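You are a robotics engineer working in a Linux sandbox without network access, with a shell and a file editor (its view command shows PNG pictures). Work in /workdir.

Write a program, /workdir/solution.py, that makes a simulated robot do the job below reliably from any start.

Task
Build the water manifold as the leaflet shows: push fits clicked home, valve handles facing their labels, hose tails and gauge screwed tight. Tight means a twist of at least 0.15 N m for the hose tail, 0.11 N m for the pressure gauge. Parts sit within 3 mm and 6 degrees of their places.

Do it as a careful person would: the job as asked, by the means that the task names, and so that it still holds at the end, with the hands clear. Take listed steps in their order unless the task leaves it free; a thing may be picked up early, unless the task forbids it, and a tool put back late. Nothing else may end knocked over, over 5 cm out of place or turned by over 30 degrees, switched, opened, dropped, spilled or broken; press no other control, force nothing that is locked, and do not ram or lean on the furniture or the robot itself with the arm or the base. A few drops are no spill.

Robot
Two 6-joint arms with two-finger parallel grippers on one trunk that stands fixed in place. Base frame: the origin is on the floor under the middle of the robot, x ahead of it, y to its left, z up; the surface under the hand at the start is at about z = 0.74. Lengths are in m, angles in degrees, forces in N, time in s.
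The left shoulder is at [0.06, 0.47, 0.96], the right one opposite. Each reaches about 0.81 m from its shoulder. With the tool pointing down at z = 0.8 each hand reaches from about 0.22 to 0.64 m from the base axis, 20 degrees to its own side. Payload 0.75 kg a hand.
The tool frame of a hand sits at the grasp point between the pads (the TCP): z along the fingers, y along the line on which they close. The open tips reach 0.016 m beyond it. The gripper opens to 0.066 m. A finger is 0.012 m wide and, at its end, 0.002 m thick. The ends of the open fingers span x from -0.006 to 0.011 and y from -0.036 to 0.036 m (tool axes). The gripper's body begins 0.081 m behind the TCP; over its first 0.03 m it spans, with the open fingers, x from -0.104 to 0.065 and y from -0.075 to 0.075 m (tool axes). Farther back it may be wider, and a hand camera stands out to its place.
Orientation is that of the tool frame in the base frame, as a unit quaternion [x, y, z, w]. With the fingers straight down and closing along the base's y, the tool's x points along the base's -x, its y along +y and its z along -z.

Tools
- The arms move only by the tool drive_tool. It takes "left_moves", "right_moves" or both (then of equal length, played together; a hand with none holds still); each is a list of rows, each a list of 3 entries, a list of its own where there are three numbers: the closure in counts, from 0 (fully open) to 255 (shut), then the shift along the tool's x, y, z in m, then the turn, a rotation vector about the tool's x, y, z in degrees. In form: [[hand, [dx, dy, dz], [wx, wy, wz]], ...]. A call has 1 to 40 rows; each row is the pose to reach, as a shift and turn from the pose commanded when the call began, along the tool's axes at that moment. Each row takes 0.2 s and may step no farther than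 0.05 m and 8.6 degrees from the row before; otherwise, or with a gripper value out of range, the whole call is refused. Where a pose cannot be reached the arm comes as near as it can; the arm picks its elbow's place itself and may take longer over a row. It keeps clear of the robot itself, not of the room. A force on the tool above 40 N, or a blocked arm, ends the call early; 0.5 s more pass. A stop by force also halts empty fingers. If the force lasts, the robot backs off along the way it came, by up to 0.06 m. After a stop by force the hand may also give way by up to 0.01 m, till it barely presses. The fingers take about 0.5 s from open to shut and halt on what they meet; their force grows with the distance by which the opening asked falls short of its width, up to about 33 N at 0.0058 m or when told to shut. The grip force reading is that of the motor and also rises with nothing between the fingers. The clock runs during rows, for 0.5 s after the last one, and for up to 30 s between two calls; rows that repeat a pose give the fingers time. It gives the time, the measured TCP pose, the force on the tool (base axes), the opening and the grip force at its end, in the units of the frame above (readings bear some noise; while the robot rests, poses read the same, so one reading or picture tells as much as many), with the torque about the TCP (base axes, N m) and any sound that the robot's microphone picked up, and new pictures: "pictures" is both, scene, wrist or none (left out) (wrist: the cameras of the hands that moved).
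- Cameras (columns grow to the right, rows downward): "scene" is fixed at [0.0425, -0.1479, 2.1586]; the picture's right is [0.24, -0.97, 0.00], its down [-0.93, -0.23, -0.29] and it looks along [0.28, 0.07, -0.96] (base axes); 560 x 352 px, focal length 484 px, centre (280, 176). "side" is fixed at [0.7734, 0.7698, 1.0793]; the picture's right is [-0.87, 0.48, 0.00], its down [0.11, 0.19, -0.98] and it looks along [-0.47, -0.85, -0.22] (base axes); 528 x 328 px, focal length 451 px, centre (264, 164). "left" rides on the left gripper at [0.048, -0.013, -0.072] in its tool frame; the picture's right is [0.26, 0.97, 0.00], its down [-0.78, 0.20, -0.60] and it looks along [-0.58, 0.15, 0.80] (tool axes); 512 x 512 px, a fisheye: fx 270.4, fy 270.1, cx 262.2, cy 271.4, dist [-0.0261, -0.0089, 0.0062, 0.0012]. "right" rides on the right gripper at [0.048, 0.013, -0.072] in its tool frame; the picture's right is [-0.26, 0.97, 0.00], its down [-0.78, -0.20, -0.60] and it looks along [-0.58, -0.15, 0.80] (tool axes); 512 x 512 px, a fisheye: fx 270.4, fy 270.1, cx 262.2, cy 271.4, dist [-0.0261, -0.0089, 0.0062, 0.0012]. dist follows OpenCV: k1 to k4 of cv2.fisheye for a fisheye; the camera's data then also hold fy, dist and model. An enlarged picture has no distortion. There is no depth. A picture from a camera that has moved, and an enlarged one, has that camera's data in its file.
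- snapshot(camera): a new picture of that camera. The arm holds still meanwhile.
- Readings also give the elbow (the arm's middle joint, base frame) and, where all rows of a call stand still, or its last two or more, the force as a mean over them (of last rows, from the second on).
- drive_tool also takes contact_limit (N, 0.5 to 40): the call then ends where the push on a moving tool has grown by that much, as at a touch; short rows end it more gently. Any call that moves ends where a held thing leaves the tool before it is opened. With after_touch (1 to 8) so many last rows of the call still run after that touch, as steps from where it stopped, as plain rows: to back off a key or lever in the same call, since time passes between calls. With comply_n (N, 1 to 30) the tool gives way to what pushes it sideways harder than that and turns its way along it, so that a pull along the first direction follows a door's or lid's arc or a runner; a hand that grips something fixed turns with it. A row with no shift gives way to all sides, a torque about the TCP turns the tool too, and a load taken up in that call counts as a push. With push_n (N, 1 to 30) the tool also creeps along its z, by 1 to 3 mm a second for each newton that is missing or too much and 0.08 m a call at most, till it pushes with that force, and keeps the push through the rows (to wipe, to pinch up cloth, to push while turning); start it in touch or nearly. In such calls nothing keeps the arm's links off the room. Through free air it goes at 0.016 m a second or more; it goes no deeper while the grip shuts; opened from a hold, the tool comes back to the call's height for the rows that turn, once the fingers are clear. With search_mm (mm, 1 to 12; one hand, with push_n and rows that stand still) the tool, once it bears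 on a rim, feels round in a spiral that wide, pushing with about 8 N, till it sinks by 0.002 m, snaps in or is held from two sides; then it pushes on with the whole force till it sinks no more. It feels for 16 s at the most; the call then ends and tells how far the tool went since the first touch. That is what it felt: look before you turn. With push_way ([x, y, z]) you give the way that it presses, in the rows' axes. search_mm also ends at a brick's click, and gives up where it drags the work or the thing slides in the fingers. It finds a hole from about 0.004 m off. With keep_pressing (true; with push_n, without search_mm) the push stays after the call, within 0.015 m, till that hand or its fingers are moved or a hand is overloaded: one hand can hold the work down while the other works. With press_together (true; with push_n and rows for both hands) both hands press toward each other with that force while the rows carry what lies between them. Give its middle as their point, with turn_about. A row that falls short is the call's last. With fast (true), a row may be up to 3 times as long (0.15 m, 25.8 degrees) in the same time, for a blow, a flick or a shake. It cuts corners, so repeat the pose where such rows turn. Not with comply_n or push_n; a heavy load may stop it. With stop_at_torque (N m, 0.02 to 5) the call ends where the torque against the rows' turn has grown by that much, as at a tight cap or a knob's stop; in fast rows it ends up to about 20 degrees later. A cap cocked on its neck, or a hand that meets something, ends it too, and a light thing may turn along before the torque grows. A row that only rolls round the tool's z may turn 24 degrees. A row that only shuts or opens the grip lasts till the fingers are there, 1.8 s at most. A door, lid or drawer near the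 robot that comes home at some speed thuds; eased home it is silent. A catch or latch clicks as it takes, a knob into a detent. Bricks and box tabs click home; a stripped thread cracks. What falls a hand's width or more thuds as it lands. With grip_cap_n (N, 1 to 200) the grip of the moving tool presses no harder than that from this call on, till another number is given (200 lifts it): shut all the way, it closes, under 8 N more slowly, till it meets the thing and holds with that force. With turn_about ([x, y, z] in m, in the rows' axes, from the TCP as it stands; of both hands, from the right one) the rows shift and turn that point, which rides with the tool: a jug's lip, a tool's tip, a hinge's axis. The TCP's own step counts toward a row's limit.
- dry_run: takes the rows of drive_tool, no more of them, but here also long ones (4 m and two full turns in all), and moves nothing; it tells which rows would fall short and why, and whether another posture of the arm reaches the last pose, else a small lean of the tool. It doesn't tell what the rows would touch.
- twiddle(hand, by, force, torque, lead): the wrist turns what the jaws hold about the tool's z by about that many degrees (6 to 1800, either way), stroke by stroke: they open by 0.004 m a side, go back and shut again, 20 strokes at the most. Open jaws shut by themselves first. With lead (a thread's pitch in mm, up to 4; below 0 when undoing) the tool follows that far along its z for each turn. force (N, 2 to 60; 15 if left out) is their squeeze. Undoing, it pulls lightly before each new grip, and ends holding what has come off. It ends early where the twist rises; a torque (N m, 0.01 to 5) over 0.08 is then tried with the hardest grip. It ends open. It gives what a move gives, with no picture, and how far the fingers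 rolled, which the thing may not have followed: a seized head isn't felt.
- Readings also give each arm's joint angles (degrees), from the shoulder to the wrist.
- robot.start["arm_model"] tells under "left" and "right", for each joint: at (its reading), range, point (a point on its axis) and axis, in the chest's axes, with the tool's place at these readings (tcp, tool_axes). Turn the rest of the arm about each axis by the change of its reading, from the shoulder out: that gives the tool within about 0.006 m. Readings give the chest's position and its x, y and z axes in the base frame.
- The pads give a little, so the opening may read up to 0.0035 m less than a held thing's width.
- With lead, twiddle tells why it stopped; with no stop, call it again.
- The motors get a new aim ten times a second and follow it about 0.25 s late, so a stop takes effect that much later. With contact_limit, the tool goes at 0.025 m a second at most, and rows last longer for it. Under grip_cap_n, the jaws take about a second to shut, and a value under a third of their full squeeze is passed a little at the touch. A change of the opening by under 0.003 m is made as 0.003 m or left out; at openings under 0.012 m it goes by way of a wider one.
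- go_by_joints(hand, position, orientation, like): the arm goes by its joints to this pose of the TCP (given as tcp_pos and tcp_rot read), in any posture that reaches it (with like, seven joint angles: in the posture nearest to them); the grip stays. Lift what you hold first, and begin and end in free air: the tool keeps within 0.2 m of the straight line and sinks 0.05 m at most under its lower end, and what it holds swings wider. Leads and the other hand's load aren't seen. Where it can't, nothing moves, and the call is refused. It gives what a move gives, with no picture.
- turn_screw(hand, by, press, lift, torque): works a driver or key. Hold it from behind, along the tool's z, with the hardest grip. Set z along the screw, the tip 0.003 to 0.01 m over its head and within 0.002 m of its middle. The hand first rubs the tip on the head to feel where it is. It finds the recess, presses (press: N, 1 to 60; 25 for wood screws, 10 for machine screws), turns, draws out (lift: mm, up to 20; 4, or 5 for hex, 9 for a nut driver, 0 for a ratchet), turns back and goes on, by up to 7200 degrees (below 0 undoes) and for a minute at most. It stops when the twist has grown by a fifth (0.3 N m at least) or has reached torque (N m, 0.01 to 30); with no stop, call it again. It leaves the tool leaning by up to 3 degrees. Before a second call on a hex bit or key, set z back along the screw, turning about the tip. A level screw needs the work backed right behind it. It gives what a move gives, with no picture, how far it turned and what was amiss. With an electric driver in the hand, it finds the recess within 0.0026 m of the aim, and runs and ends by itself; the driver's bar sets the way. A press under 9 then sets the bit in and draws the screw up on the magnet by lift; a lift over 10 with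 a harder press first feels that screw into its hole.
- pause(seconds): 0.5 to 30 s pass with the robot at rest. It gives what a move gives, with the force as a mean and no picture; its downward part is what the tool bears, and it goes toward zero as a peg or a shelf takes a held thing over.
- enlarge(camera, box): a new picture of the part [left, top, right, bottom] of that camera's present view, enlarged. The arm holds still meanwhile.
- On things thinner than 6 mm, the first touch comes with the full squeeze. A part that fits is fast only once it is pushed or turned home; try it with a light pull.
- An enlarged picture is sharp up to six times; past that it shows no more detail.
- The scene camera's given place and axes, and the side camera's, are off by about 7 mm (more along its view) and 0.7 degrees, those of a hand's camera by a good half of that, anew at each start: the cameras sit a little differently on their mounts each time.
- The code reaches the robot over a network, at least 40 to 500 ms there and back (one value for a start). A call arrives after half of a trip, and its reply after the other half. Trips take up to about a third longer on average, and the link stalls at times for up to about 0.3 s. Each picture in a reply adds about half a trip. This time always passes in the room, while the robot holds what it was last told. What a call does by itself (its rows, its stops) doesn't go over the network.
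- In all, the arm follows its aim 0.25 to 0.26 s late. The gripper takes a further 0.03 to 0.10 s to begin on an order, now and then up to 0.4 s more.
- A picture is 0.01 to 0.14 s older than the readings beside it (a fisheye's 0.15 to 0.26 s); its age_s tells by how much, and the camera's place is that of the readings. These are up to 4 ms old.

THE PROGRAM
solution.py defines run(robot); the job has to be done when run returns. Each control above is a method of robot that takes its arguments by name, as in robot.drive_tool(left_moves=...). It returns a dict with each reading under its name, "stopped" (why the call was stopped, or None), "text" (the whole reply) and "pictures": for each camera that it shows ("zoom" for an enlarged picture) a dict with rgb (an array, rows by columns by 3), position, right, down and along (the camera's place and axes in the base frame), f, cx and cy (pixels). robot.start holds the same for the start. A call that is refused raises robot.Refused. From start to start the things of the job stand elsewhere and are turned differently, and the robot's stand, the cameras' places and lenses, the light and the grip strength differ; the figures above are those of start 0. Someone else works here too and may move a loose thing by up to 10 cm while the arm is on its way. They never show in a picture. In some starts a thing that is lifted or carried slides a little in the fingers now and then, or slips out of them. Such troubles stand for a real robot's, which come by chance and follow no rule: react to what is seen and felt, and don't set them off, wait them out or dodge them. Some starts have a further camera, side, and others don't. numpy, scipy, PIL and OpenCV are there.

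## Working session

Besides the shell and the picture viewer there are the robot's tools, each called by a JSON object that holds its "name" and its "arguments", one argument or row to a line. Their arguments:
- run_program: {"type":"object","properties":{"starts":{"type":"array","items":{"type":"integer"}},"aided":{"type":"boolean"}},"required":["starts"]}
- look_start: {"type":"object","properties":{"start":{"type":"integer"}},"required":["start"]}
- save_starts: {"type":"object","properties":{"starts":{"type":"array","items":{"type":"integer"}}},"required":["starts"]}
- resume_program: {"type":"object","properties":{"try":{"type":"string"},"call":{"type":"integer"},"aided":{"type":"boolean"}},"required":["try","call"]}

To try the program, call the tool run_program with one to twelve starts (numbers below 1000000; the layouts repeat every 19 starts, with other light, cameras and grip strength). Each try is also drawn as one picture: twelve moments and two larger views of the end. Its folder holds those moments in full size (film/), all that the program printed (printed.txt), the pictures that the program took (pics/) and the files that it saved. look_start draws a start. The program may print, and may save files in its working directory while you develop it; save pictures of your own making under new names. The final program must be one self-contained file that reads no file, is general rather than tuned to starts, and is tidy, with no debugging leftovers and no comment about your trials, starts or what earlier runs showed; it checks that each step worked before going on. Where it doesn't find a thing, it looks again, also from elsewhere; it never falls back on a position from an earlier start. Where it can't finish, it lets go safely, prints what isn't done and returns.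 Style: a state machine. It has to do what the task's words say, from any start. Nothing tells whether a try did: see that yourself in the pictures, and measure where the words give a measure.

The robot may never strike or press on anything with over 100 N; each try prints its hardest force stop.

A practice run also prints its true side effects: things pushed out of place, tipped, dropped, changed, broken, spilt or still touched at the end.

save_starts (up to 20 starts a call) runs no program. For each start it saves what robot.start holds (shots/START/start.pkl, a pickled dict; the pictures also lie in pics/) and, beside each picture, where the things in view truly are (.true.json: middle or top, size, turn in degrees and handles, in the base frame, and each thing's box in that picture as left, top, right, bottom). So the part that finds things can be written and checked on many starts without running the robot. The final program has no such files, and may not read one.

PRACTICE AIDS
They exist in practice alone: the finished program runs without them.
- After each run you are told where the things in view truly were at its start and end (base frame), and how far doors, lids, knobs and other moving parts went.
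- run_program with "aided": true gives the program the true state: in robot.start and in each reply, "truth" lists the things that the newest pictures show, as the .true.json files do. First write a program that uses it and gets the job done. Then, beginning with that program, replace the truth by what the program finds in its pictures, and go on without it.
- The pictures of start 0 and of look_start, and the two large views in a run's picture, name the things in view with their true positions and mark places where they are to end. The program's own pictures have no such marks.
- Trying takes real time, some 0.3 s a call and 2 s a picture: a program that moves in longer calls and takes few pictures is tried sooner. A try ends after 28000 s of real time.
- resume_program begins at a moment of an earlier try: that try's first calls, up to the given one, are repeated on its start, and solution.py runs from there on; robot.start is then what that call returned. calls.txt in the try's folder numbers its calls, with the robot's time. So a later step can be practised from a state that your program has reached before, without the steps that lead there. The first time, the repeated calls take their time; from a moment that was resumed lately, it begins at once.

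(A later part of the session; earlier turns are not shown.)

```bash
cd /workdir && cat src/60_survey.py; cat dev/t84.py; cat dev/inject.py; ps aux | grep t84 | head
```

```text
# ------------------------------------------------------------------- the view from overhead
TABLE_HEIGHT = 0.74
WORK_AREA = (-0.24, 0.26), (-0.52, 0.52)
DETAIL = 0.8 * MM       # the size of a pixel on the table, in the stitched picture


def find_board(view):
    """The board's pose in the frame of a fixed camera, or None."""
    fits = []
    for y, x in itertools.product((0, 0.06, -0.06, 0.12, -0.12, 0.18, -0.18), (0.49, 0.43, 0.55)):
        guess = inv(view.stated) @ shift(x, y, TABLE_HEIGHT)
        doubt = spread([25, 25, 6], [0.7, 0.7, 6])
        fits.append(align([view], BOARD, guess, doubt, [(TABLE, guess)]))
        if fits[-1].share > 0.75:
            break
    best = max(fits, key=lambda fit: fit.share)
    return best.T if best.share > 0.5 else None


def level_board(view, seen):
    """The board's pose in the base frame, from its pose in a fixed camera's frame."""
    T = view.stated @ seen
    return shift(T[0, 3], T[1, 3], TABLE_HEIGHT) @ rz(heading(T[:3, 0]))


def stitched_view(robot, camera, view, seen, area=WORK_AREA):
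    """A sharp view of an area of the board, put together from enlarged pictures.

    The middle one is taken first, so that the exposure suits the board."""
    scale = np.clip(norm(seen[:3, 3]) / view.f / DETAIL, 1.5, 5)
    grid = np.array(list(itertools.product(*(np.linspace(*r, 30) for r in area), (0.02,))))
    uv = view.project(apply(seen, grid))
    uv = uv[view.shows(uv, 0)]
    if not len(uv):
        return None
    low, high = np.maximum(uv.min(0) - 4, 0).astype(int), np.minimum(uv.max(0) + 5, view.size).astype(int)
    size = tuple(((high - low) * scale).astype(int))
    focal, centre = view.focal * scale, (view.centre - low) * scale
    canvas = np.zeros(size[::-1] + (3,), np.uint8)

    def paste(tile, border):
        k = focal / tile.focal
        move = np.c_[np.diag(k), centre - 0.5 - (tile.centre - 0.5) * k]
        cv2.warpAffine(tile.rgb, move, size, canvas, cv2.INTER_LINEAR, border)

    paste(view, cv2.BORDER_REPLICATE)
    counts = np.ceil((high - low) * scale / view.size - 0.15).clip(1).astype(int)
    step = (high - low) / counts
    middles = low + step * (np.array(list(itertools.product(*map(range, counts)))) + 0.5)
    for middle in sorted(middles, key=lambda middle: norm(middle - uv.mean(0))):
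        if (np.abs(uv - middle) < step / 2).all(1).sum() > 2:
            half = view.size * ((step + 4) / view.size).max() / 2
            corner = np.clip(middle - half, 0, view.size - 2 * half)
            reply = robot.enlarge(camera=camera, box=np.r_[corner, corner + 2 * half].round().astype(int).tolist())
            paste(View(reply['pictures']['zoom']), cv2.BORDER_TRANSPARENT)
    right, down, along, position = view.stated[:3].T
    return View(dict(rgb=canvas, f=focal[0], fy=focal[1], cx=centre[0], cy=centre[1],
                     right=right, down=down, along=along, position=position))


# ------------------------------------------------------------------------- finding loose parts
DRAB = [MAT[m] for m in ('table', 'board', 'wood', 'white', 'grey', 'shade', 'black', 'steel', 'paper', 'mesh')]
MARGINS = (-1.5 * MM, 2 * MM, -4.5 * MM)      # a part close to a step may rest beside it or on its edge


def distinct(kind, poses):
    """Those of the poses that differ from the ones before them."""
    kept = []
    for T in poses:
        if all(norm(apply(T, kind.corners) - apply(other, kind.corners), axis=1).max() > 3 * MM for other in kept):
            kept.append(T)
    return kept


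def rest_doubt(kind, T, mm):
    """How a resting part may differ from its pose: mostly by a shift and a turn on the ground."""
    doubt = spread([mm, mm, 1], [3, 3, 8], inv(T) @ shift(*apply(T, kind.middle)))
    return doubt + spread(0, [0, 0, 6 * (not kind.is_round)])


def likelihood(looks, material, tint):
    """The logarithm of how likely pixels are to show a material, lit, in shadow or in glare, through that tint."""
    *rgb, hue, brightness = list(COLOURS.values())[material]
    best, seldom = np.float32(1), 1.7 if material in (MAT['table'], MAT['board']) else 1
    gain = np.exp((10 * tint[2] - tint[0] - tint[1]) / 3 + np.array([tint[0], 0, tint[1]]))
    for light, glare, rarity in ((1, 0, 0), (0.7, 0, 0.7), (0.45, 0, 1.4), (0.28, 0, 2), (1, 50, 1.4), (1, 100, 2)):
        widths = np.array([hue / (1 + glare / 70) + 0.05 * (1 - light)] * 2 + [brightness], np.float32)
        colour = (np.minimum(np.multiply(rgb, light) + glare, 255) + 12) * gain - 12
        d = (looks - features(colour if material in DRAB else np.minimum(colour, 255))) / widths
        cost = 0.5 * np.einsum('...k,...k', d, d) + np.float32(np.log(widths.prod()) + rarity * seldom)
        best = np.maximum(best, -cost)
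    return best


class Evidence:
    """For each cell of a view and each material: does it show that rather than the known bodies (-1 to 1)?

    The camera's tint is taken from the board; where little of that shows, an earlier one is used."""

    def __init__(self, view, seen, bodies, tint=None):
        self.view, self.seen, self.bodies = view, seen, bodies
        self.step = max(1, int(2.2 * MM * view.f / abs(inv(seen)[2, 3])))
        rows, columns = np.mgrid[:view.size[1]:self.step, :view.size[0]:self.step]
        uv = np.stack([columns, rows], -1) + 0.5
        self.rays = view.rays(uv)
        depth, behind, _ = cast(bodies, self.rays.reshape(-1, 3))
        behind = behind.reshape(rows.shape)
        looks = view.smooth(0.8)[1][rows, columns]
        self.open = view.shows(uv, 2 * self.step) & (behind != MAT['finger'])
        mapped, plain = self.open & (behind != MAT['unknown']), self.open & (behind == MAT['board'])
        ample = plain.sum() > 0.15 * mapped.sum()
        self.tint = np.median((looks - LOOKS[behind])[plain if ample else mapped], 0) if ample or tint is None else tint
        self.points = apply(inv(seen), self.rays * np.minimum(depth, 9).reshape(rows.shape + (1,)))
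        likely = np.array([likelihood(looks, material, self.tint) for material in MAT.values()])
        known = np.where(behind == MAT['unknown'], likely[DRAB].max(0), 1)
        for material in np.unique(behind):
            near = cv2.dilate((behind == material).astype(np.uint8), np.ones((3, 3), np.uint8))
            known = np.maximum(known, near * likely[material])
        bright = view.smooth(0.8)[1][..., 2]
        rough = cv2.GaussianBlur(np.hypot(*np.gradient(bright)), (0, 0), self.step)[rows, columns]
        even = cv2.erode((behind == MAT['table']).astype(np.uint8), np.ones((5, 5), np.uint8))
        known += even * np.clip(2 - rough * self.step / 0.011, -4, 2)
        rival = np.maximum(likely.max(0) - likely - 1, 0)
        gain = np.minimum(np.tanh((likely - known) / 2), 1 - np.tanh(rival / 5))
        self.gain = np.where(self.open, gain - 0.15, -0.15).astype(np.float32)

    def cells(self, points, materials):
        """Where the evidence for these materials at these points of the board lies in the flat table."""
        _, height, width = self.gain.shape
        column, row = np.moveaxis(self.view.project(apply(self.seen, points)) / self.step + 0.25, -1, 0).astype(int)
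        return (materials * height + row.clip(0, height - 1)) * width + column.clip(0, width - 1)

    def explain(self, solids, T):
        """Takes what a body hides out of the evidence."""
        hidden = np.isfinite(cast([(solids, self.seen @ T)], self.rays.reshape(-1, 3))[0]).reshape(self.open.shape)
        self.gain[:, hidden] = np.minimum(self.gain[:, hidden], -0.15)
        self.open = self.open & ~hidden
        self.bodies = self.bodies + [(solids, self.seen @ T)]

    def leaflet(self):
        """The leaflet's pose, from where paper gives way to table."""
        (_, side), across = np.array(LEAFLET[1]) * MM, np.linspace(-1, 1, 30)
        face = [(0, y * side, z) for y in 0.97 * across for z in (0.004, 0.01)]
        face += [(0, s * (side - d), z) for s in (-1, 1) for d in (0.005, 0.015) for z in np.linspace(0.01, 0.1, 8)]
        around = [(0, y * side, z) for y in 0.97 * across for z in (-0.006, -0.012)]
        around += [(0, s * (side + d), z) for s in (-1, 1) for d in (0.005, 0.015) for z in np.linspace(0.01, 0.1, 8)]
        signs = np.repeat([1, -1], len(face))
        best = np.array([0.2, 0, 0])
        for reach, n in (((0.08, 0.24, 18), 21), ((0.012, 0.03, 3), 9)):
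            trials = best + np.array(list(itertools.product(*(np.linspace(-r, r, n) for r in reach))))
            poses = shift(trials[:, 0], trials[:, 1]) @ rz(trials[:, 2]) @ ry(LEAFLET_LEAN)
            points = np.einsum('nij,kj->nki', poses[:, :3, :3], face + around) + poses[:, None, :3, 3]
            score = self.gain.flat[self.cells(points, MAT['paper'])] @ signs
            best, T = trials[score.argmax()], poses[score.argmax()]
        return T

    def seeds(self, kind):
        """Points around which the materials of a kind show."""
        pixels = kind.size * self.view.f / abs(inv(self.seen)[2, 3]) / self.step
        blobs, presence = {}, 0
        for rest in kind.rests:
            _, materials, weights = kind.template(self.seen @ rest)
            shares, product = np.bincount(materials, weights) / weights.sum(), 1
            for material in np.flatnonzero(shares > 0.05):
                if material not in blobs:
                    near, around = (cv2.GaussianBlur(self.gain[material].clip(0) ** 2, (0, 0), k * pixels)
                                    for k in (0.4, 1.2))
                    blobs[material] = (near - around).clip(0) + 0.003
                product = product * blobs[material] ** shares[material]
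            presence = np.maximum(presence, product * (1 - 5 * kind.rarity(rest)))
        for (low, high), values in zip(WORK_AREA, np.moveaxis(self.points, -1, 0)):
            presence *= (values > low - 0.05) & (values < high + 0.05)
        seeds = []
        while len(seeds) < 8 + 2 * kind.count and presence.max() > 0.01:
            row, column = np.unravel_index(presence.argmax(), presence.shape)
            seeds.append(self.points[row, column])
            cv2.circle(presence, (int(column), int(row)), int(pixels), 0, -1)
        return seeds

    def level(self, point, height):
        """The point at that height on the line of sight through a point."""
        eye = inv(self.seen)[:3, 3]
        return eye + (point - eye) * (height - eye[2]) / (point[2] - eye[2])

    def score(self, kind, T):
        points, materials, weights = kind.template(self.seen @ T)
        return self.gain.flat[self.cells(apply(T, points), materials)] @ weights

    def cover(self, kind, T):
        return self.score(kind, T) / kind.template(self.seen @ T)[2].sum()

    def handle(self, kind, T):
        """How well a valve's handle shows at that pose (-1 to 1); one behind the body counts neither way."""
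        points, materials, weights = kind.template(self.seen @ T)
        i = materials == kind.solids[1].mat
        return self.gain.flat[self.cells(apply(T, points[i]), materials[i])] @ weights[i] / 900

    def ring(self, T):
        """How well a washer's ring shows at that pose, before any background: a score, and the share that is black."""
        points, materials, weights = WASHER.template(self.seen @ T)
        points = apply(self.seen @ T, points)
        i = (materials == MAT['black']) & (cast(self.bodies, unit(points))[0] > norm(points, axis=1) - 2 * MM)
        red, _, bright = lookup(self.view.smooth(1.2)[1], self.view.project(points)).T
        black = weights @ (i & (red < 0.22 + max(self.tint[0], 0)) & (bright < 1.38))
        return (3 * black - 2 * weights @ i) / 1000, black / max(weights @ i, 40)

    def hides(self, kind, T):
        """The share of a part that lies behind the known bodies or outside the picture."""
        points = apply(self.seen @ T, kind.template(self.seen @ T)[0])
        behind = cast(self.bodies, unit(points))[0] < norm(points, axis=1) - 4 * MM
        return np.mean(behind | ~self.view.shows(self.view.project(points)))

    def sweep(self, kind, middle, rest):
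        """The best score and pose of a part that is tilted like the rest, with its middle near that point."""
        grid = np.mgrid[-6:7, -6:7].reshape(2, -1).T * max(kind.size / 12, 2 * MM)
        offsets, scores = np.c_[grid, 0 * grid[:, 0]], []
        moves = self.cells(middle + offsets, 0) - self.cells(middle, 0)
        for yaw in AZIMUTHS[:1 if kind.is_round and abs(rest[2, 2]) > 0.99 else None]:
            T = shift(*middle) @ rz(yaw) @ pose(rest[:3, :3], (0, 0, 0)) @ shift(*-kind.middle)
            points, materials, weights = kind.template(self.seen @ T)
            found = self.gain.take(self.cells(apply(T, points), materials) + moves[:, None], mode='clip') @ weights
            scores.append((found.max(), shift(*offsets[found.argmax()]) @ T))
        return max(scores, key=lambda option: option[0])

    def scan(self, kind, seed):
        """For each way to rest, the best pose of a part near a seed, by falling score."""
        floor = seed[2].clip(0, PLATE_TOP * MM)
        options = [self.sweep(kind, self.level(seed, floor + apply(rest, kind.middle)[2]), rest) for rest in kind.rests]
        return sorted(options, key=lambda option: -option[0])

    def leaning(self, kind, middle, tilts=(25, 50, 70, 110, 130, 155)):
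        """The pose of a part near that point that leans on something at about such a tilt, and its share of edges."""
        options = [self.sweep(kind, middle, ry(tilt) @ rz(roll)) for tilt in tilts
                   for roll in range(0, 360, 360 if kind.is_round else 45)]
        doubt, fits = spread(4, 12, shift(*kind.middle)), []
        for _, T in sorted(options, key=lambda option: -option[0])[:6]:
            for _ in range(4):
                fit = align([self.view], kind.solids, self.seen @ T, doubt, self.bodies)
                T = tidy(kind, inv(self.seen) @ fit.T)
                fits.append((T, fit.share * (norm(apply(T, kind.middle) - middle) < 0.03)))
        return max(fits, key=lambda fit: fit[1])

    def lay(self, kind, T, margin):
        """The pose at rest that looks like T from this camera."""
        middle = apply(T, kind.middle)
        for _ in range(3):
            rest = at_rest(kind, T, margin)
            T = shift(*self.level(middle, apply(rest, kind.middle)[2]) - apply(T, kind.middle)) @ T
        return at_rest(kind, T, margin)

    def judge(self, kind, guesses, mm):
        """Fits guesses, each a list of variants, to the edges; gives the likely poses and the best share of edges."""
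        fits = []
        for variants in guesses:
            for k, T in enumerate(distinct(kind, variants)):
                fit = align([self.view], kind.solids, self.seen @ T, rest_doubt(kind, T, mm), self.bodies)
                T = tidy(kind, inv(self.seen) @ fit.T)
                fits.append((fit.share + self.cover(kind, T) - 0.02 * k - kind.rarity(T), T, fit.share))
        fits.sort(key=lambda fit: -fit[0])
        self.table = [(round(w, 2), round(s, 2)) for w, _, s in fits]  #dev
        return distinct(kind, [T for worth, T, _ in fits if worth > fits[0][0] - 0.25])[:5], fits[0][2]

    def measure(self, kind, options):
        """Judges the best poses of a scan."""
        guesses = [T for score, T in options if score >= options[0][0] - 0.3 * abs(options[0][0])][:3]
        guesses += [kind.reversed(T) for T in guesses if kind.family == 'riser']
        return self.judge(kind, [[self.lay(kind, T, margin) for margin in MARGINS] for T in guesses], 2)

    def parts(self, wanted, mirages=()):
        """Finds loose parts of the wanted kinds (one entry for each part), the most evident first.

        Mirages are parts that a close look has not borne out; what was one twice is passed over."""
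        wanted, found = list(wanted), []
        queue = [(np.inf, kind, seed, None) for kind in dict.fromkeys(wanted) for seed in self.seeds(kind)]
        while queue:
            queue.sort(key=lambda entry: entry[0])
            _, kind, seed, measured = queue.pop()
            if kind not in wanted:
                continue
            if measured is None:
                options = self.scan(kind, seed)
                worth, T = options[0]
                if self.cover(kind, T) < 0.12:
                    continue
                if not queue or worth >= queue[-1][0]:
                    measured = self.measure(kind, options)
            if measured is not None:
                (T, *_), share = measured
                worth, cover = self.score(kind, T) * share ** 2, self.cover(kind, T)
                middle = apply(T, kind.middle)
                refuted = sum(part.kind is kind and norm(part.middle - middle) < 0.015 for part in mirages)
                off_table = SUPPORTS[0].distance(middle[None] * [1, 1, 0])[0] > MM
                if cover < 0.12 or share < 0.5 or refuted > 1 or off_table:
                    continue
                if not queue or worth >= queue[-1][0]:
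                    log('  found', kind.name, round(worth), round(share, 2), round(cover, 2), (apply(T, kind.middle) * 1000).round())  #dev
                    wanted.remove(kind)
                    found.append(Part(kind, *measured[0]))
                    self.explain(kind.solids, T)
                    continue
            queue.append((worth, kind, seed, measured))
        return found
from replay import *
from world import dumped,SLOTS,OWN,world
import zooms,time,sys,re
LINES=[]; sol.log=lambda *a:LINES.append(' '.join(map(str,a))); sol.show=lambda T:''
class Still:
    def enlarge(self,camera,box): return {'pictures':{'zoom':self.zoom}}
def setup(run,t,state):
    zt,c,z=zooms.at(run,t); w=zooms.wide(z); side='left' if 'left' in w else 'right'
    arms,plan=world(0); plan.parts=[]
    for n,T,st,*_ in state['parts']: p=Part(OWN[n],T); p.state=st; plan.parts.append(p)
    for a,v in zip(arms,state['arms']):
        if isinstance(v,dict): vars(a).update(v)
        else: _,a.q,a.board,a.offsets,a.opening,a.mount=v
    arm=arms[side=='right']; C=[x for x in pickle.load(open(f'/workdir/runs/{run}/calls.pkl','rb')) if x[1]==side and x[0]<=zt][-1]
    arm.q,arm.opening=C[3],C[6]; arm.reply={'pictures':{side:picture(w)}}
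    r=Still(); r.zoom=picture(z); H=Hands(r,plan); return H,arm
def probe(H,arm,slot):
    H.plan.parts=[p for p in H.plan.parts if p.state!='held' and not(p.state=='loose' and slot.holds(p))]
    part=Part(slot.kind,slot.perch); H.plan.parts.append(part); t=time.time(); T,sure=H.see_hanging(arm,part); return T,sure,LINES[-1]+f' {sure} {time.time()-t:.1f}s'
if sys.argv[1]=='pos':
    ims=[]
    for run,t,k in (('046_start8040',560.1,5),('046_start8043',602.9,6),('046_start8046',560.7,6),('046_start8049',647.4,6),('046_start8055',668,6)):
        f=max((f for f in glob.glob(f'/workdir/runs/{run}/trouble*.pkl') if int(re.findall(r'trouble(\d+)',f)[0])<t),key=lambda f:int(re.findall(r'trouble(\d+)',f)[0]))
        H,arm=setup(run,t,pickle.load(open(f,'rb'))); T,sure,line=probe(H,arm,SLOTS[k]); print(run,line)
        ims.append(draw(View(H.robot.zoom),[(SLOTS[k].kind.solids,inv(arm.camera())@T,(0,255,0))])[::-1,::-1].copy())
    sheet(ims,5,'/workdir/dev/z.png',0.7)
else:
  for run in sys.argv[1:]:
    for l in open(f'/workdir/runs/{run}/log.txt'):
        if 'CHECKPOINT' in l: ck=l.split()[2]
        if 'EMPTY' in l and 'washer' not in l:
            slot=[s for s in SLOTS if ' '.join(l.split()[2:-4])==s.name][0]
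            H,arm=setup(run,float(l.split()[0])+0.25,pickle.load(open(f'/workdir/runs/{run}/ck{ck}.pkl','rb'))); print(run,probe(H,arm,slot)[2],flush=True)
# practice only: lets parts go at random moments, to exercise the recovery
def drop(H,arm):
    stage,DEV['stage']=DEV['stage'],None
    log('INJECT',stage,H.held.kind.name,(arm.tool()[:3,3]*1000).round())
    arm.grip(min(H.width+0.012,WIDEST),200,hold=2); arm.grip(0,hold=1)
    raise Trouble('let go for the test')
_bpick=Builder.pick
def pick(b):
    rng=DEV.setdefault('rng',np.random.default_rng(int(b.robot.start['left_tcp_pos'][0]*1e4)))
    DEV['H']=b.hands; DEV['seen']=0; DEV['stage']=None
    if not getattr(b.slot,'injected',0): DEV['stage']=rng.choice([None,'lift','carry','offer'],p=[.3,.15,.25,.3])
    b.slot.injected=getattr(b.slot,'injected',0)+(DEV['stage'] is not None)
    return _bpick(b)
Builder.pick=pick
_see_held=Eyes.see_held
def see_held(H,arm,*a):
    DEV['seen']+=1
    if DEV.get('stage')==('lift' if DEV['seen']==1 else 'offer'): drop(H,arm)
    return _see_held(H,arm,*a)
Eyes.see_held=see_held
_glide=Arm.glide
def glide(arm,q):
    if DEV.get('stage')=='carry' and DEV['rng'].random()<0.7 and q[4]*arm.q[4]>0:
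        _glide(arm,arm.q+DEV['rng'].uniform(0.2,1)*(q-arm.q)); drop(DEV['H'],arm)
    return _glide(arm,q)
Arm.glide=glide
# the threads are not the subject here: a part that stands on its thread counts as done
def take_thread(b):
    b.slot.done=True; b.slot.part.state='fast'; return b.choose
Builder.take_thread=take_thread
agent    16607  0.0  0.0   7696  3220 ?        S    07:43   0:00 timeout 500 python t84.py 044_start8020 044_start8024
agent    16683  0.0  0.0   4320  2640 ?        S    07:44   0:00 grep t84
```

```bash
cd /workdir && cat src/50_planning.py
```

```text
# ---------------------------------------------------------------------------------- planning
BACK_OFF, LIFT = 0.055, 0.045       # the straight ways to and from a grip
FAR = 0.03                          # a gap wider than this is as good as any
LEAST_GAP = -1.8 * MM               # where nothing else will do, a finger may scrape along something
FINGER_GAPS = (0.008, 0.004)        # between an open finger and the part, at each side
AZIMUTHS = np.arange(0, 360, 15.0)
LEANS = (0, 15, 30, 40, 50, 58, 66, 75, 85, 95, 108, 117, 127, 140, 160, 180)
PLATFORM = box((-400, 205), (-620, 620), (0, 855))      # the robot's own, in the base frame


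class Part:
    """One part, where it is, and how far it has got: loose, held, laid (in its place) or fast."""

    def __init__(self, kind, T, *others):
        self.kind, self.T, self.state, self.solids = kind, T, 'loose', kind.solids
        self.others = others        # poses that would look much the same from where it was seen
        self.tried = False          # whether a try at its socket has shown which end is which
        self.give = 0               # how far a finger may nudge it aside while it is loose

    @property
    def middle(self):
        return apply(self.T, self.kind.middle)

    @property
    def is_aloft(self):
        """Whether it is up on the manifold."""
        return self.middle[2] > SOCKET_TOP * MM - 0.005

    @property
    def mouth(self):
        return apply(self.T, [0, 0, self.kind.length])

    def blocks(self):
        return [block.moved(self.T).grown(-self.give * (self.state == 'loose')) for block in self.kind.blocks]


Leg = collections.namedtuple('Leg', 'cost part arm place')      # one arm takes one part to one place


def part_spheres(kind, in_hand):
    """A group of spheres, like those of the hand, for a part that it holds."""
    spheres = [(0, 0, z, kind.radius + 2 * MM) for z in np.linspace(6 * MM, kind.length - 6 * MM, 5)]
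    if not kind.is_round:
        spheres += [(-0.03, 0, z, 0.01) for z in (0.018, 0.033, 0.048)]
    spheres = np.array(spheres)
    return np.c_[apply(in_hand, spheres[:, :3]), spheres[:, 3], np.zeros(len(spheres))]


def clearance(tools, opening, blocks, groups=HAND):
    """The least gap between the blocks and the hand at each of these poses."""
    gaps = np.full(len(tools), FAR)
    if not len(tools):
        return gaps
    position, axes = tools[:, :3, 3], np.ascontiguousarray(np.swapaxes(tools[:, :3, :3], 1, 2))
    blocks = [b for b in blocks if b.distance(position[::1 + len(tools) // 400]).min() < 0.3]
    for group in groups:
        centre = group[:, :3].mean(0)
        size = (norm(group[:, :3] - centre, axis=1) + group[:, 3]).max()
        origin = position + axes[:, 1] * np.reshape(group[0, 4] * opening / 2, (-1, 1))
        middles = origin + centre @ axes
        for block in blocks:
            i = np.flatnonzero((block.distance(middles) - size < gaps) & (gaps > -4 * MM))
            if len(i):
                points = origin[i, None] + group[:, :3] @ axes[i]
                found = block.distance(points.reshape(-1, 3)).reshape(len(i), -1) - group[:, 3]
                gaps[i] = np.minimum(gaps[i], found.min(1))
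    return gaps


def forearm_clearance(arm, q, blocks):
    frames = joint_frames(arm.side, q + arm.offsets)
    elbow, wrist = (apply(inv(arm.board), frames[k][:, :3, 3]) for k in (2, 3))
    points = np.concatenate([wrist + t * (elbow - wrist) for t in (0.15, 0.35, 0.6)])
    tall = [b for b in blocks if b.frame[2, 3] + norm(b.half) > 0.09]
    return np.min([b.distance(points) for b in tall], 0).reshape(3, -1).min(0) - 0.04


def gap_cost(gap):
    scrape = np.where(gap < 0, 7 - 6000 * gap, 0)
    return np.where(gap > LEAST_GAP, 3 * np.exp(-np.maximum(gap, 0) / 0.0025) + scrape, np.inf)


def turning_cost(angle):
    return np.where(np.abs(wrap(angle)) < 1, 0, 2 + np.abs(wrap(angle)) / 90)


def joint_cost(q):
    """How near joint angles are to a limit, to full stretch or to the wrist's singularity."""
    pitch = np.abs(q[..., 4])
    cost = (np.maximum(48 - q[..., 2], 0) / 14) ** 2 + (np.maximum(25 - pitch, 0) / 14) ** 2
    cost += (np.maximum(np.abs(q[..., [3, 5]]) - 140, 0) ** 2).sum(-1) / 900 + 0.4 * (q[..., 4] < 0)
    return np.where(((q > LOWEST) & (q < HIGHEST)).all(-1) & (pitch > LEAST_PITCH), cost, np.inf)


def posture_costs(arm, tools, ways):
    """The cost of reaching each tool pose and the poses on the ways from it, and the joints for it."""
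    cost, joints = np.full(len(tools), np.inf), np.zeros((len(tools), 6))
    wrist = apply(arm.board, tools[:, :3, 3] - HAND_LENGTH * tools[:, :3, 2])
    i = np.flatnonzero((norm(wrist - SHOULDER[arm.side], axis=1) < 0.604) & (wrist[:, 0] > 0.13))
    plain = arm.joints(np.stack([tools[i]] + [way(tools[i]) for way in ways]), False)
    flipped = wrap((plain + arm.offsets) * [1, 1, 1, 1, -1, 1] + [0, 0, 0, 180, 0, 180]) - arm.offsets
    for q in (plain, flipped):
        each = joint_cost(q)
        smooth = (np.abs(q - q[0]).max((0, 2), initial=0) < 50) & (q[..., 4] * q[0, :, 4] > 0).all(0)
        total = np.where(smooth, 0.6 * each[0] + 0.4 * each.max(0), np.inf)
        better = total < cost[i]
        cost[i[better]], joints[i[better]] = total[better], q[0, better]
    return cost, joints


def backed_off(tools):
    return tools @ shift(z=-BACK_OFF)


def lifted(tools):
    return shift(z=LIFT) @ tools


def pad_point(back):
    """The middle of the pads, so far from the TCP toward the tips."""
    return shift(2.5 * MM + 0.1 * back, 0, back)


def open_width(width, gap):
    return np.minimum(width + 2 * gap, WIDEST)


class Grips:
    """The ways to hold a kind of part: tool poses in its frame, by style and by azimuth about its axis."""

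    def __init__(self, kind):
        styles = [(*station, lean, roll, back) for station in kind.stations for lean in LEANS
                  for roll in (0, 180) for back in kind.backs]
        if kind.family in ('riser', 'adaptor') and kind.length < WIDEST - 0.008:      # by its ends, as a last resort
            half = kind.length / 2
            styles += [(half, half, 6, 90, roll, back) for roll in (90, -90) for back in kind.backs]
        z, radius, cost, self.lean, self.roll, back = np.transpose(styles)
        self.width = 2 * radius
        held = tool_turn(AZIMUTHS, self.lean[:, None], self.roll[:, None])
        self.poses = shift(z=z[:, None]) @ held @ inv(pad_point(back))[:, None]
        n = 1 if kind.is_round else len(AZIMUTHS)
        tools, width = self.poses[:, :n].reshape(-1, 4, 4), np.repeat(self.width, n)
        gap = np.full(len(tools), -FAR)
        i = np.flatnonzero(clearance(tools, width + 0.002, kind.blocks, FACES) > 0.5 * MM)
        gap[i] = np.min([clearance(tools[i] @ shift(z=-k * 0.012), width[i] + 0.008, kind.blocks) for k in range(3)], 0)
        near = np.where(gap > -0.5 * MM, gap_cost(gap + 0.5 * MM), np.inf)
        self.cost = (cost + (back / 0.01) ** 2 / 2)[:, None] + near.reshape(-1, n) + 0 * AZIMUTHS
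        self.usable = np.isfinite(self.cost).any(1, keepdims=True)
        self.blind = (1.5 * (self.roll > 0) * (self.lean > 10) + 0.4 * (self.lean < 25))[:, None]     # a poor view
        self.feeble = 6 * (self.width < 0.02)[:, None]      # too narrow to twist with


class Planner:
    """Chooses grips, places to set parts down and paths, clear of everything known."""

    def __init__(self, arms):
        self.arms = arms
        self.parts = []
        self.leaflet = []
        self.mirages = []       # parts that were not where they had been seen
        self.last = None        # the style of the grip that was planned last
        self.grips = {kind: Grips(kind) for kind in KINDS if kind not in VALVES}
        self.grips.update(dict.fromkeys(VALVES, Grips(VALVES[0])))

    def obstacles(self, *spared):
        """All but the supports, grown a little: a finger may brush a support, but nothing else."""
        blocks = FIXTURES[len(SUPPORTS):] + self.leaflet + [PLATFORM.moved(inv(self.arms[0].board))]
        blocks += [b for part in self.parts if part not in spared and part.state != 'held' for b in part.blocks()]
        return [block.grown(1.5 * MM) for block in blocks]

    def hold_costs(self, arm, tools, width, blocks, ways=(backed_off, lifted)):
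        """For tool poses that hold a part so wide: their cost, their joints and how wide to open there."""
        cost, joints = posture_costs(arm, tools, ways)
        width, opening = np.full(len(tools), width), np.zeros(len(tools))
        i = np.flatnonzero(np.isfinite(cost))
        shut = clearance(tools[i], width[i], SUPPORTS + blocks)
        cost[i[shut <= LEAST_GAP]] = np.inf
        i, shut = i[shut > LEAST_GAP], shut[shut > LEAST_GAP]
        if len(i):
            shut = np.minimum(shut, forearm_clearance(arm, joints[i], blocks))
        best = np.full(len(i), np.inf)
        for extra, gap in zip((0, 0.8), FINGER_GAPS):
            k = np.flatnonzero(best > extra + gap_cost(shut))
            wide, at = open_width(width[i[k]], gap), tools[i[k]]
            free = np.minimum(shut[k], clearance(at, wide, SUPPORTS + blocks))
            for back in (0.015, 0.035):
                free = np.minimum(free, clearance(at @ shift(z=-back), wide, blocks))
            total = extra + gap_cost(free)
            better = total < best[k]
            best[k[better]], opening[i[k[better]]] = total[better], wide[better]
        cost[i] += best
        return cost + 3 * tools[:, 2, 1] ** 2 + np.maximum(tools[:, 2, 2] + 0.45, 0), joints, opening

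    def grip_costs(self, arm, kind, places, blocks, wanted, **options):
        """Tables by place, style and azimuth: the cost of the wanted grips, their joints and their opening."""
        grips, index = self.grips[kind], []
        for n, place in enumerate(places):
            up = place[2] @ grips.poses
            lowest = np.min([up @ point for point in ((0.054, 0, -0.076, 1), (-0.1, 0, -0.111, 1))], 0)
            style, azimuth = np.nonzero(wanted & (up[..., 2] < 0.4) & (np.abs(up[..., 1]) < 0.75) & (lowest > 0.018))
            index.append(np.c_[0 * style + n, style, azimuth])
        n, style, azimuth = index = tuple(np.vstack(index).T)
        tools = np.array(places)[n] @ grips.poses[style, azimuth]
        shape = (len(places),) + grips.cost.shape
        tables = np.full(shape, np.inf, np.float32), np.zeros(shape + (6,), np.float32), np.zeros(shape, np.float32)
        for table, values in zip(tables, self.hold_costs(arm, tools, grips.width[style], blocks, **options)):
            table[index] = values
        return tables

    def pick_costs(self, arm, kind, places, blocks, wanted=True):
        """Costs by what stays the same while a part is carried: a round part's azimuth does not."""
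        own = self.grips[kind].cost
        table = self.grip_costs(arm, kind, places, blocks, wanted & np.isfinite(own))[0] + own
        return table.min(-1, keepdims=True) if kind.is_round else table

    def fit_costs(self, arm, kind, goal, blocks):
        """The same for a part's place in the manifold, where a valve may still be turned."""
        grips = self.grips[kind]
        table = self.grip_costs(arm, kind, [goal], blocks, grips.usable)[0][0] + grips.blind
        if kind.is_round:
            return (table + grips.cost).min(-1, keepdims=True)
        return grips.cost + (table[:, None] + turning_cost(AZIMUTHS - AZIMUTHS[:, None])).min(-1)

    @staticmethod
    def spots(blocks):
        """Free places on the board, spread along it, each with the room around it."""
        x, y = np.meshgrid(np.arange(-0.16, 0.125, 0.01), np.arange(-0.37, 0.375, 0.01))
        points = np.c_[x.ravel(), y.ravel(), np.full(x.size, (BOARD_TOP + 9) * MM)]
        room = np.min([b.distance(points) for b in SUPPORTS[2:] + blocks], 0)
        room = np.minimum(room, 0.035 + np.minimum(0.165 - np.abs(points[:, 0] + 0.02), 0.4 - np.abs(points[:, 1])))
        worth = np.minimum(room, 0.075) - 0.012 * (points[:, 0] > 0.06) - 0.02 * np.abs(points[:, 1])
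        spots = []
        while len(spots) < 7 and worth.max() > 0:
            k = worth.argmax()
            spots.append((shift(*points[k, :2], BOARD_TOP * MM), room[k]))
            worth[norm(points - points[k], axis=1) < 0.085] = 0
        return spots

    def rests(self, part, blocks):
        """Ways to set a part down for a new grip, and a cost for each."""
        kind, rests = part.kind, []
        for spot, room in self.spots(blocks):
            if room > np.hypot(*kind.corners[:, :2].T).max() + 0.008:
                stand = {'riser': 0.6, 'washer': 0.3, 'gauge': 0.8}.get(kind.family, 0)
                rests += [(spot @ rz(yaw) @ kind.upright, stand) for yaw in AZIMUTHS[::24 if kind.is_round else 2]]
            if room > np.hypot(kind.length / 2, kind.radius) + 0.012:
                lying = min(kind.lying, key=lambda T: norm(T[2, :3] - part.T[2, :3]))
                rolls_off = 3 * kind.is_round * (spot[0, 3] < -0.125) * np.sin(rad(AZIMUTHS[::3])) ** 2
                rests += [(spot @ rz(yaw) @ lying, 0.5 + 4 * (kind is WASHER) + cost)
                          for yaw, cost in zip(AZIMUTHS[::3], rolls_off)]
        return [T for T, _ in rests], np.array([cost for _, cost in rests])

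    def least_pick_cost(self, part, blocks):
        return min(self.pick_costs(arm, part.kind, [part.T], blocks).min() for arm in self.arms)

    def route(self, part, goal, spared=(), later=None):
        """The first leg of the cheapest way to bring a part to the goal, with up to two new grips.

        With later, the part is first set down where it can still be taken once these blocks are there."""
        kind, blocks, regrip = part.kind, self.obstacles(part, *spared), 3.0
        picks = [self.pick_costs(arm, kind, [part.T], blocks)[0] for arm in self.arms]
        best = Leg(np.inf, part, None, None)
        if not any(np.isfinite(pick).any() for pick in picks):
            return best
        blocks = blocks + (later or [])
        fits = [self.fit_costs(arm, kind, goal, blocks) for arm in self.arms]
        for arm, pick, fit in zip(self.arms, picks, fits):
            if later is None and (pick + fit).min() < best.cost:
                best = Leg((pick + fit).min(), part, arm, goal)
        places, extra = self.rests(part, blocks)
        for regrips in (1, 2):
            if best.cost < regrip * regrips + 2.5 or not places:
                break
            rests = [self.pick_costs(arm, kind, places, blocks, np.isfinite(pick) | np.isfinite(fit) | (regrips > 1))
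                     for arm, pick, fit in zip(self.arms, picks, fits)]
            onward = extra + regrip + np.min([(rest + fit).min((1, 2)) for rest, fit in zip(rests, fits)], 0)
            if regrips > 1:
                onward = extra + regrip + np.min([(rest + (rest + onward[:, None, None]).min(0)).min((1, 2))
                                                  for rest in rests], 0)
            for arm, pick, rest in zip(self.arms, picks, rests):
                total = (pick + rest).min((1, 2)) + onward
                if total.min() < best.cost:
                    best = Leg(total.min(), part, arm, places[total.argmin()])
        return best

    def grip(self, arm, part, place, fitting, near=None):
        """The best grip that takes a part to that place: tool pose, joints, width and opening."""
        kind, blocks = part.kind, self.obstacles(part)
        grips = self.grips[kind]
        put = self.fit_costs(arm, kind, place, blocks) if fitting else self.pick_costs(arm, kind, [place], blocks)[0]
        cost, joints, opening = (table[0] for table in
                                 self.grip_costs(arm, kind, [part.T], blocks, np.isfinite(put + grips.cost)))
        total = cost + grips.cost + put + (0 if near is None else np.abs(joints - near).max(-1) / 40)
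        key = np.unravel_index(total.argmin(), total.shape)
        if not np.isfinite(total[key]):
            return None
        self.last = grips, key[0]
        return part.T @ grips.poses[key], joints[key].astype(float), grips.width[key[0]], float(opening[key])

    def refuge(self, arm, part, tool, width):
        """The tool's pose and joints to let a part go in the open, held as it was taken at that pose; or None."""
        blocks = self.obstacles(part)
        under = shift(*part.middle[:2], apply(part.T, part.kind.corners)[:, 2].min() - 5 * MM)
        spots = [spot for spot, room in self.spots(blocks) if room > part.kind.size + 0.012 and spot[0, 3] < 0]
        tools = (np.reshape(spots, (-1, 1, 4, 4)) @ rz(AZIMUTHS) @ inv(under) @ tool).reshape(-1, 4, 4)
        cost, joints, _ = self.hold_costs(arm, tools, width, blocks)
        return (tools[cost.argmin()], joints[cost.argmin()]) if np.isfinite(cost).any() else None

    def regret(self):
        """Makes the last grip, and those like it, less likely to be chosen again."""
        if self.last:
            grips, style = self.last
            grips.cost[(grips.lean == grips.lean[style]) & (grips.roll == grips.roll[style])] += 1.5
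        self.last = None

    def placing(self, arm, part, in_hand, width, place, fitting):
        """How to hold a part at a place, given how it sits in the hand: cost, tool pose, joints and opening."""
        turns = np.arange(0, 360, 5.0) if part.kind.is_round or fitting else np.zeros(1)
        tools = place @ rz(turns) @ inv(in_hand)
        cost, joints, opening = self.hold_costs(arm, tools, width, self.obstacles(part))
        k = (cost + (0 if part.kind.is_round else turning_cost(turns))).argmin()
        return cost[k], tools[k], joints[k], opening[k]

    def stroke(self, part, angle):
        """The best grip to turn a standing part about its axis by the angle, or as far as one stroke goes.

        Gives the arm, the tool's pose, its joints, the width, the opening and the stroke's angle."""
        grips, best = self.grips[part.kind], (np.inf, None)
        step, needed = int(np.sign(angle)), int(np.ceil(abs(angle) / AZIMUTHS[1]))
        for arm in self.arms:
            cost, joints, opening = (table[0] for table in self.grip_costs(
                arm, part.kind, [part.T], self.obstacles(part), grips.usable & (grips.lean[:, None] < 100),
                ways=(backed_off,)))
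            smooth = np.abs(np.roll(joints, -step, 1) - joints).max(-1) < 40
            worst, narrowest = cost, opening
            for k in range(1, min(needed, 16) + 1):
                onward = np.where(np.roll(smooth, (1 - k) * step, 1), np.roll(cost, -k * step, 1), np.inf)
                worst = np.maximum(worst, onward)
                narrowest = np.minimum(narrowest, np.roll(opening, -k * step, 1))
                total = worst + grips.cost + grips.blind + grips.feeble + 1.5 * np.log2(np.ceil(needed / k))
                key = np.unravel_index(total.argmin(), total.shape)
                if total[key] < best[0]:
                    self.last = grips, key[0]
                    best = total[key], (arm, part.T @ grips.poses[key], joints[key].astype(float), grips.width[key[0]],
                                        float(narrowest[key]), step * min(abs(angle), k * AZIMUTHS[1]))
        return best[1]

    def viewpoint(self, arm, target, azimuth, lean, distance):
        """The cost and the joints of a view of a point, with the fingers pointing at it about that way."""
        turns = tool_turn(AZIMUTHS, np.arange(0, 61, 15.0)[:, None]).reshape(-1, 4, 4)
        tools, blocks = shift(*target) @ turns @ shift(z=-distance), SUPPORTS + self.obstacles()
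        cost, joints = posture_costs(arm, tools, ())
        gap = np.minimum(clearance(tools, WIDEST, blocks), forearm_clearance(arm, joints, blocks))
        cost += gap_cost(gap - 0.02) + angle_between(tools[:, :3, 2], tool_turn(azimuth, lean)[:3, 2]) / 20
        return cost.min(), joints[cost.argmin()]

    def path(self, arm, goal, load=()):
        """Joint angles to go by, from where the arm is to the goal; load holds a held part's spheres.

        The legs between random postures are taken for free until the most promising ones have been checked."""
        blocks, groups, random = SUPPORTS + self.obstacles(), HAND + list(load), np.random.default_rng(0)
        ends = np.array([arm.q, goal])

        def room(q):
            tools = arm.tool(q)
            gap = np.minimum(clearance(tools, arm.opening, blocks, groups), forearm_clearance(arm, q, blocks))
            return tools[:, :3, 3], gap

        def risk(tcp):
            """Of losing a part that slips out there."""
            beyond = (tcp[..., 0] < -0.19) | (np.abs(tcp[..., 1]) > 0.45)
            return bool(load) * (2500 * np.maximum(tcp[..., 2] - 0.08, 0) + 1000 * beyond)

        def fine(tcp, gap):
            near = end_gaps - 0.2 * np.abs(end_gaps) - 2 * MM + 0.2 * norm(tcp[..., None, :] - end_points, axis=-1)
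            return gap > np.minimum(near.min(-1), 0.022)

        end_points, end_gaps = room(ends)
        for count in (60, 250, 600):
            nodes = np.vstack([ends, self.waypoints(arm, ends, count, random)])
            tcp, gap = room(nodes)
            nodes, tcp = nodes[fine(tcp, gap)], tcp[fine(tcp, gap)]
            length = norm(tcp - tcp[:, None], axis=2)
            graph = 30 + np.abs(nodes - nodes[:, None]).max(2) + length * (100 + 0.8 * risk((tcp + tcp[:, None]) / 2))
            checked = np.eye(len(nodes), dtype=bool)
            for _ in range(40):
                far, before = dijkstra(graph, indices=[0, 1], return_predecessors=True)
                if np.isinf(far[1, 0]):
                    break
                stops = [0]
                while stops[-1] != 1:
                    stops.append(before[1, stops[-1]])
                if checked[stops[:-1], stops[1:]].all():
                    return nodes[stops[1:]]
                promise = np.where(checked, np.inf, far[0, :, None] + graph + far[1])
                a, b = np.unravel_index(np.argsort(promise, axis=None)[:60], graph.shape)
                t = np.linspace(0, 1, 25)[:, None, None]
                way, gap = room((nodes[a] + t * (nodes[b] - nodes[a])).reshape(-1, 6))
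                way, gap = way.reshape(len(t), -1, 3), gap.reshape(len(t), -1)
                free = fine(way, gap).all(0) & (norm(way - way[0] - t * (way[-1] - way[0]), axis=2).max(0) < 0.17)
                free &= way[..., 2].min(0) > np.minimum(way[0, :, 2], way[-1, :, 2]) - 0.035
                cost = 30 + np.abs(nodes[a] - nodes[b]).max(1) + 3000 * (FAR - gap.mean(0))
                cost += (norm(np.diff(way, axis=0), axis=2) * (100 + risk(way[1:]))).sum(0)
                graph[a, b] = graph[b, a] = np.where(free, cost, np.inf)
                checked[a, b] = checked[b, a] = True
        raise Trouble(f'no free path for the {arm.side} arm')

    @staticmethod
    def waypoints(arm, ends, count, random):
        """Postures above both ends of a way, drawn in toward the shoulder, and strewn about between them."""
        t = np.clip(random.uniform(-0.3, 1.3, (count, 1)), 0, 1)
        q = ends[0] + t * (ends[1] - ends[0])
        q[:, 3:] += random.normal(0, 30, (count, 3)) * random.random((count, 1))
        tools, (a, b) = arm.tool(q), arm.tool(ends)[:, :3, 3]
        tools[:, :3, 3] = a + t * (b - a) + random.normal(0, 0.08, (count, 3)) * random.random((count, 1))
        tools[:, 2, 3] = random.uniform(0.07, 0.36, count)
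        found = [arm.joints(tools, q[:, 4] < 0)]
        for end in ends:
            found.append(arm.joints(shift(z=np.array([0.03, 0.06, 0.12, 0.2])) @ arm.tool(end), end[4] < 0))
            found.append([np.r_[end[0], -12, 100, wrist] for wrist in (end[3:], (0, 60, 0))])
        found = np.vstack(found)
        return found[np.isfinite(joint_cost(found))]
```

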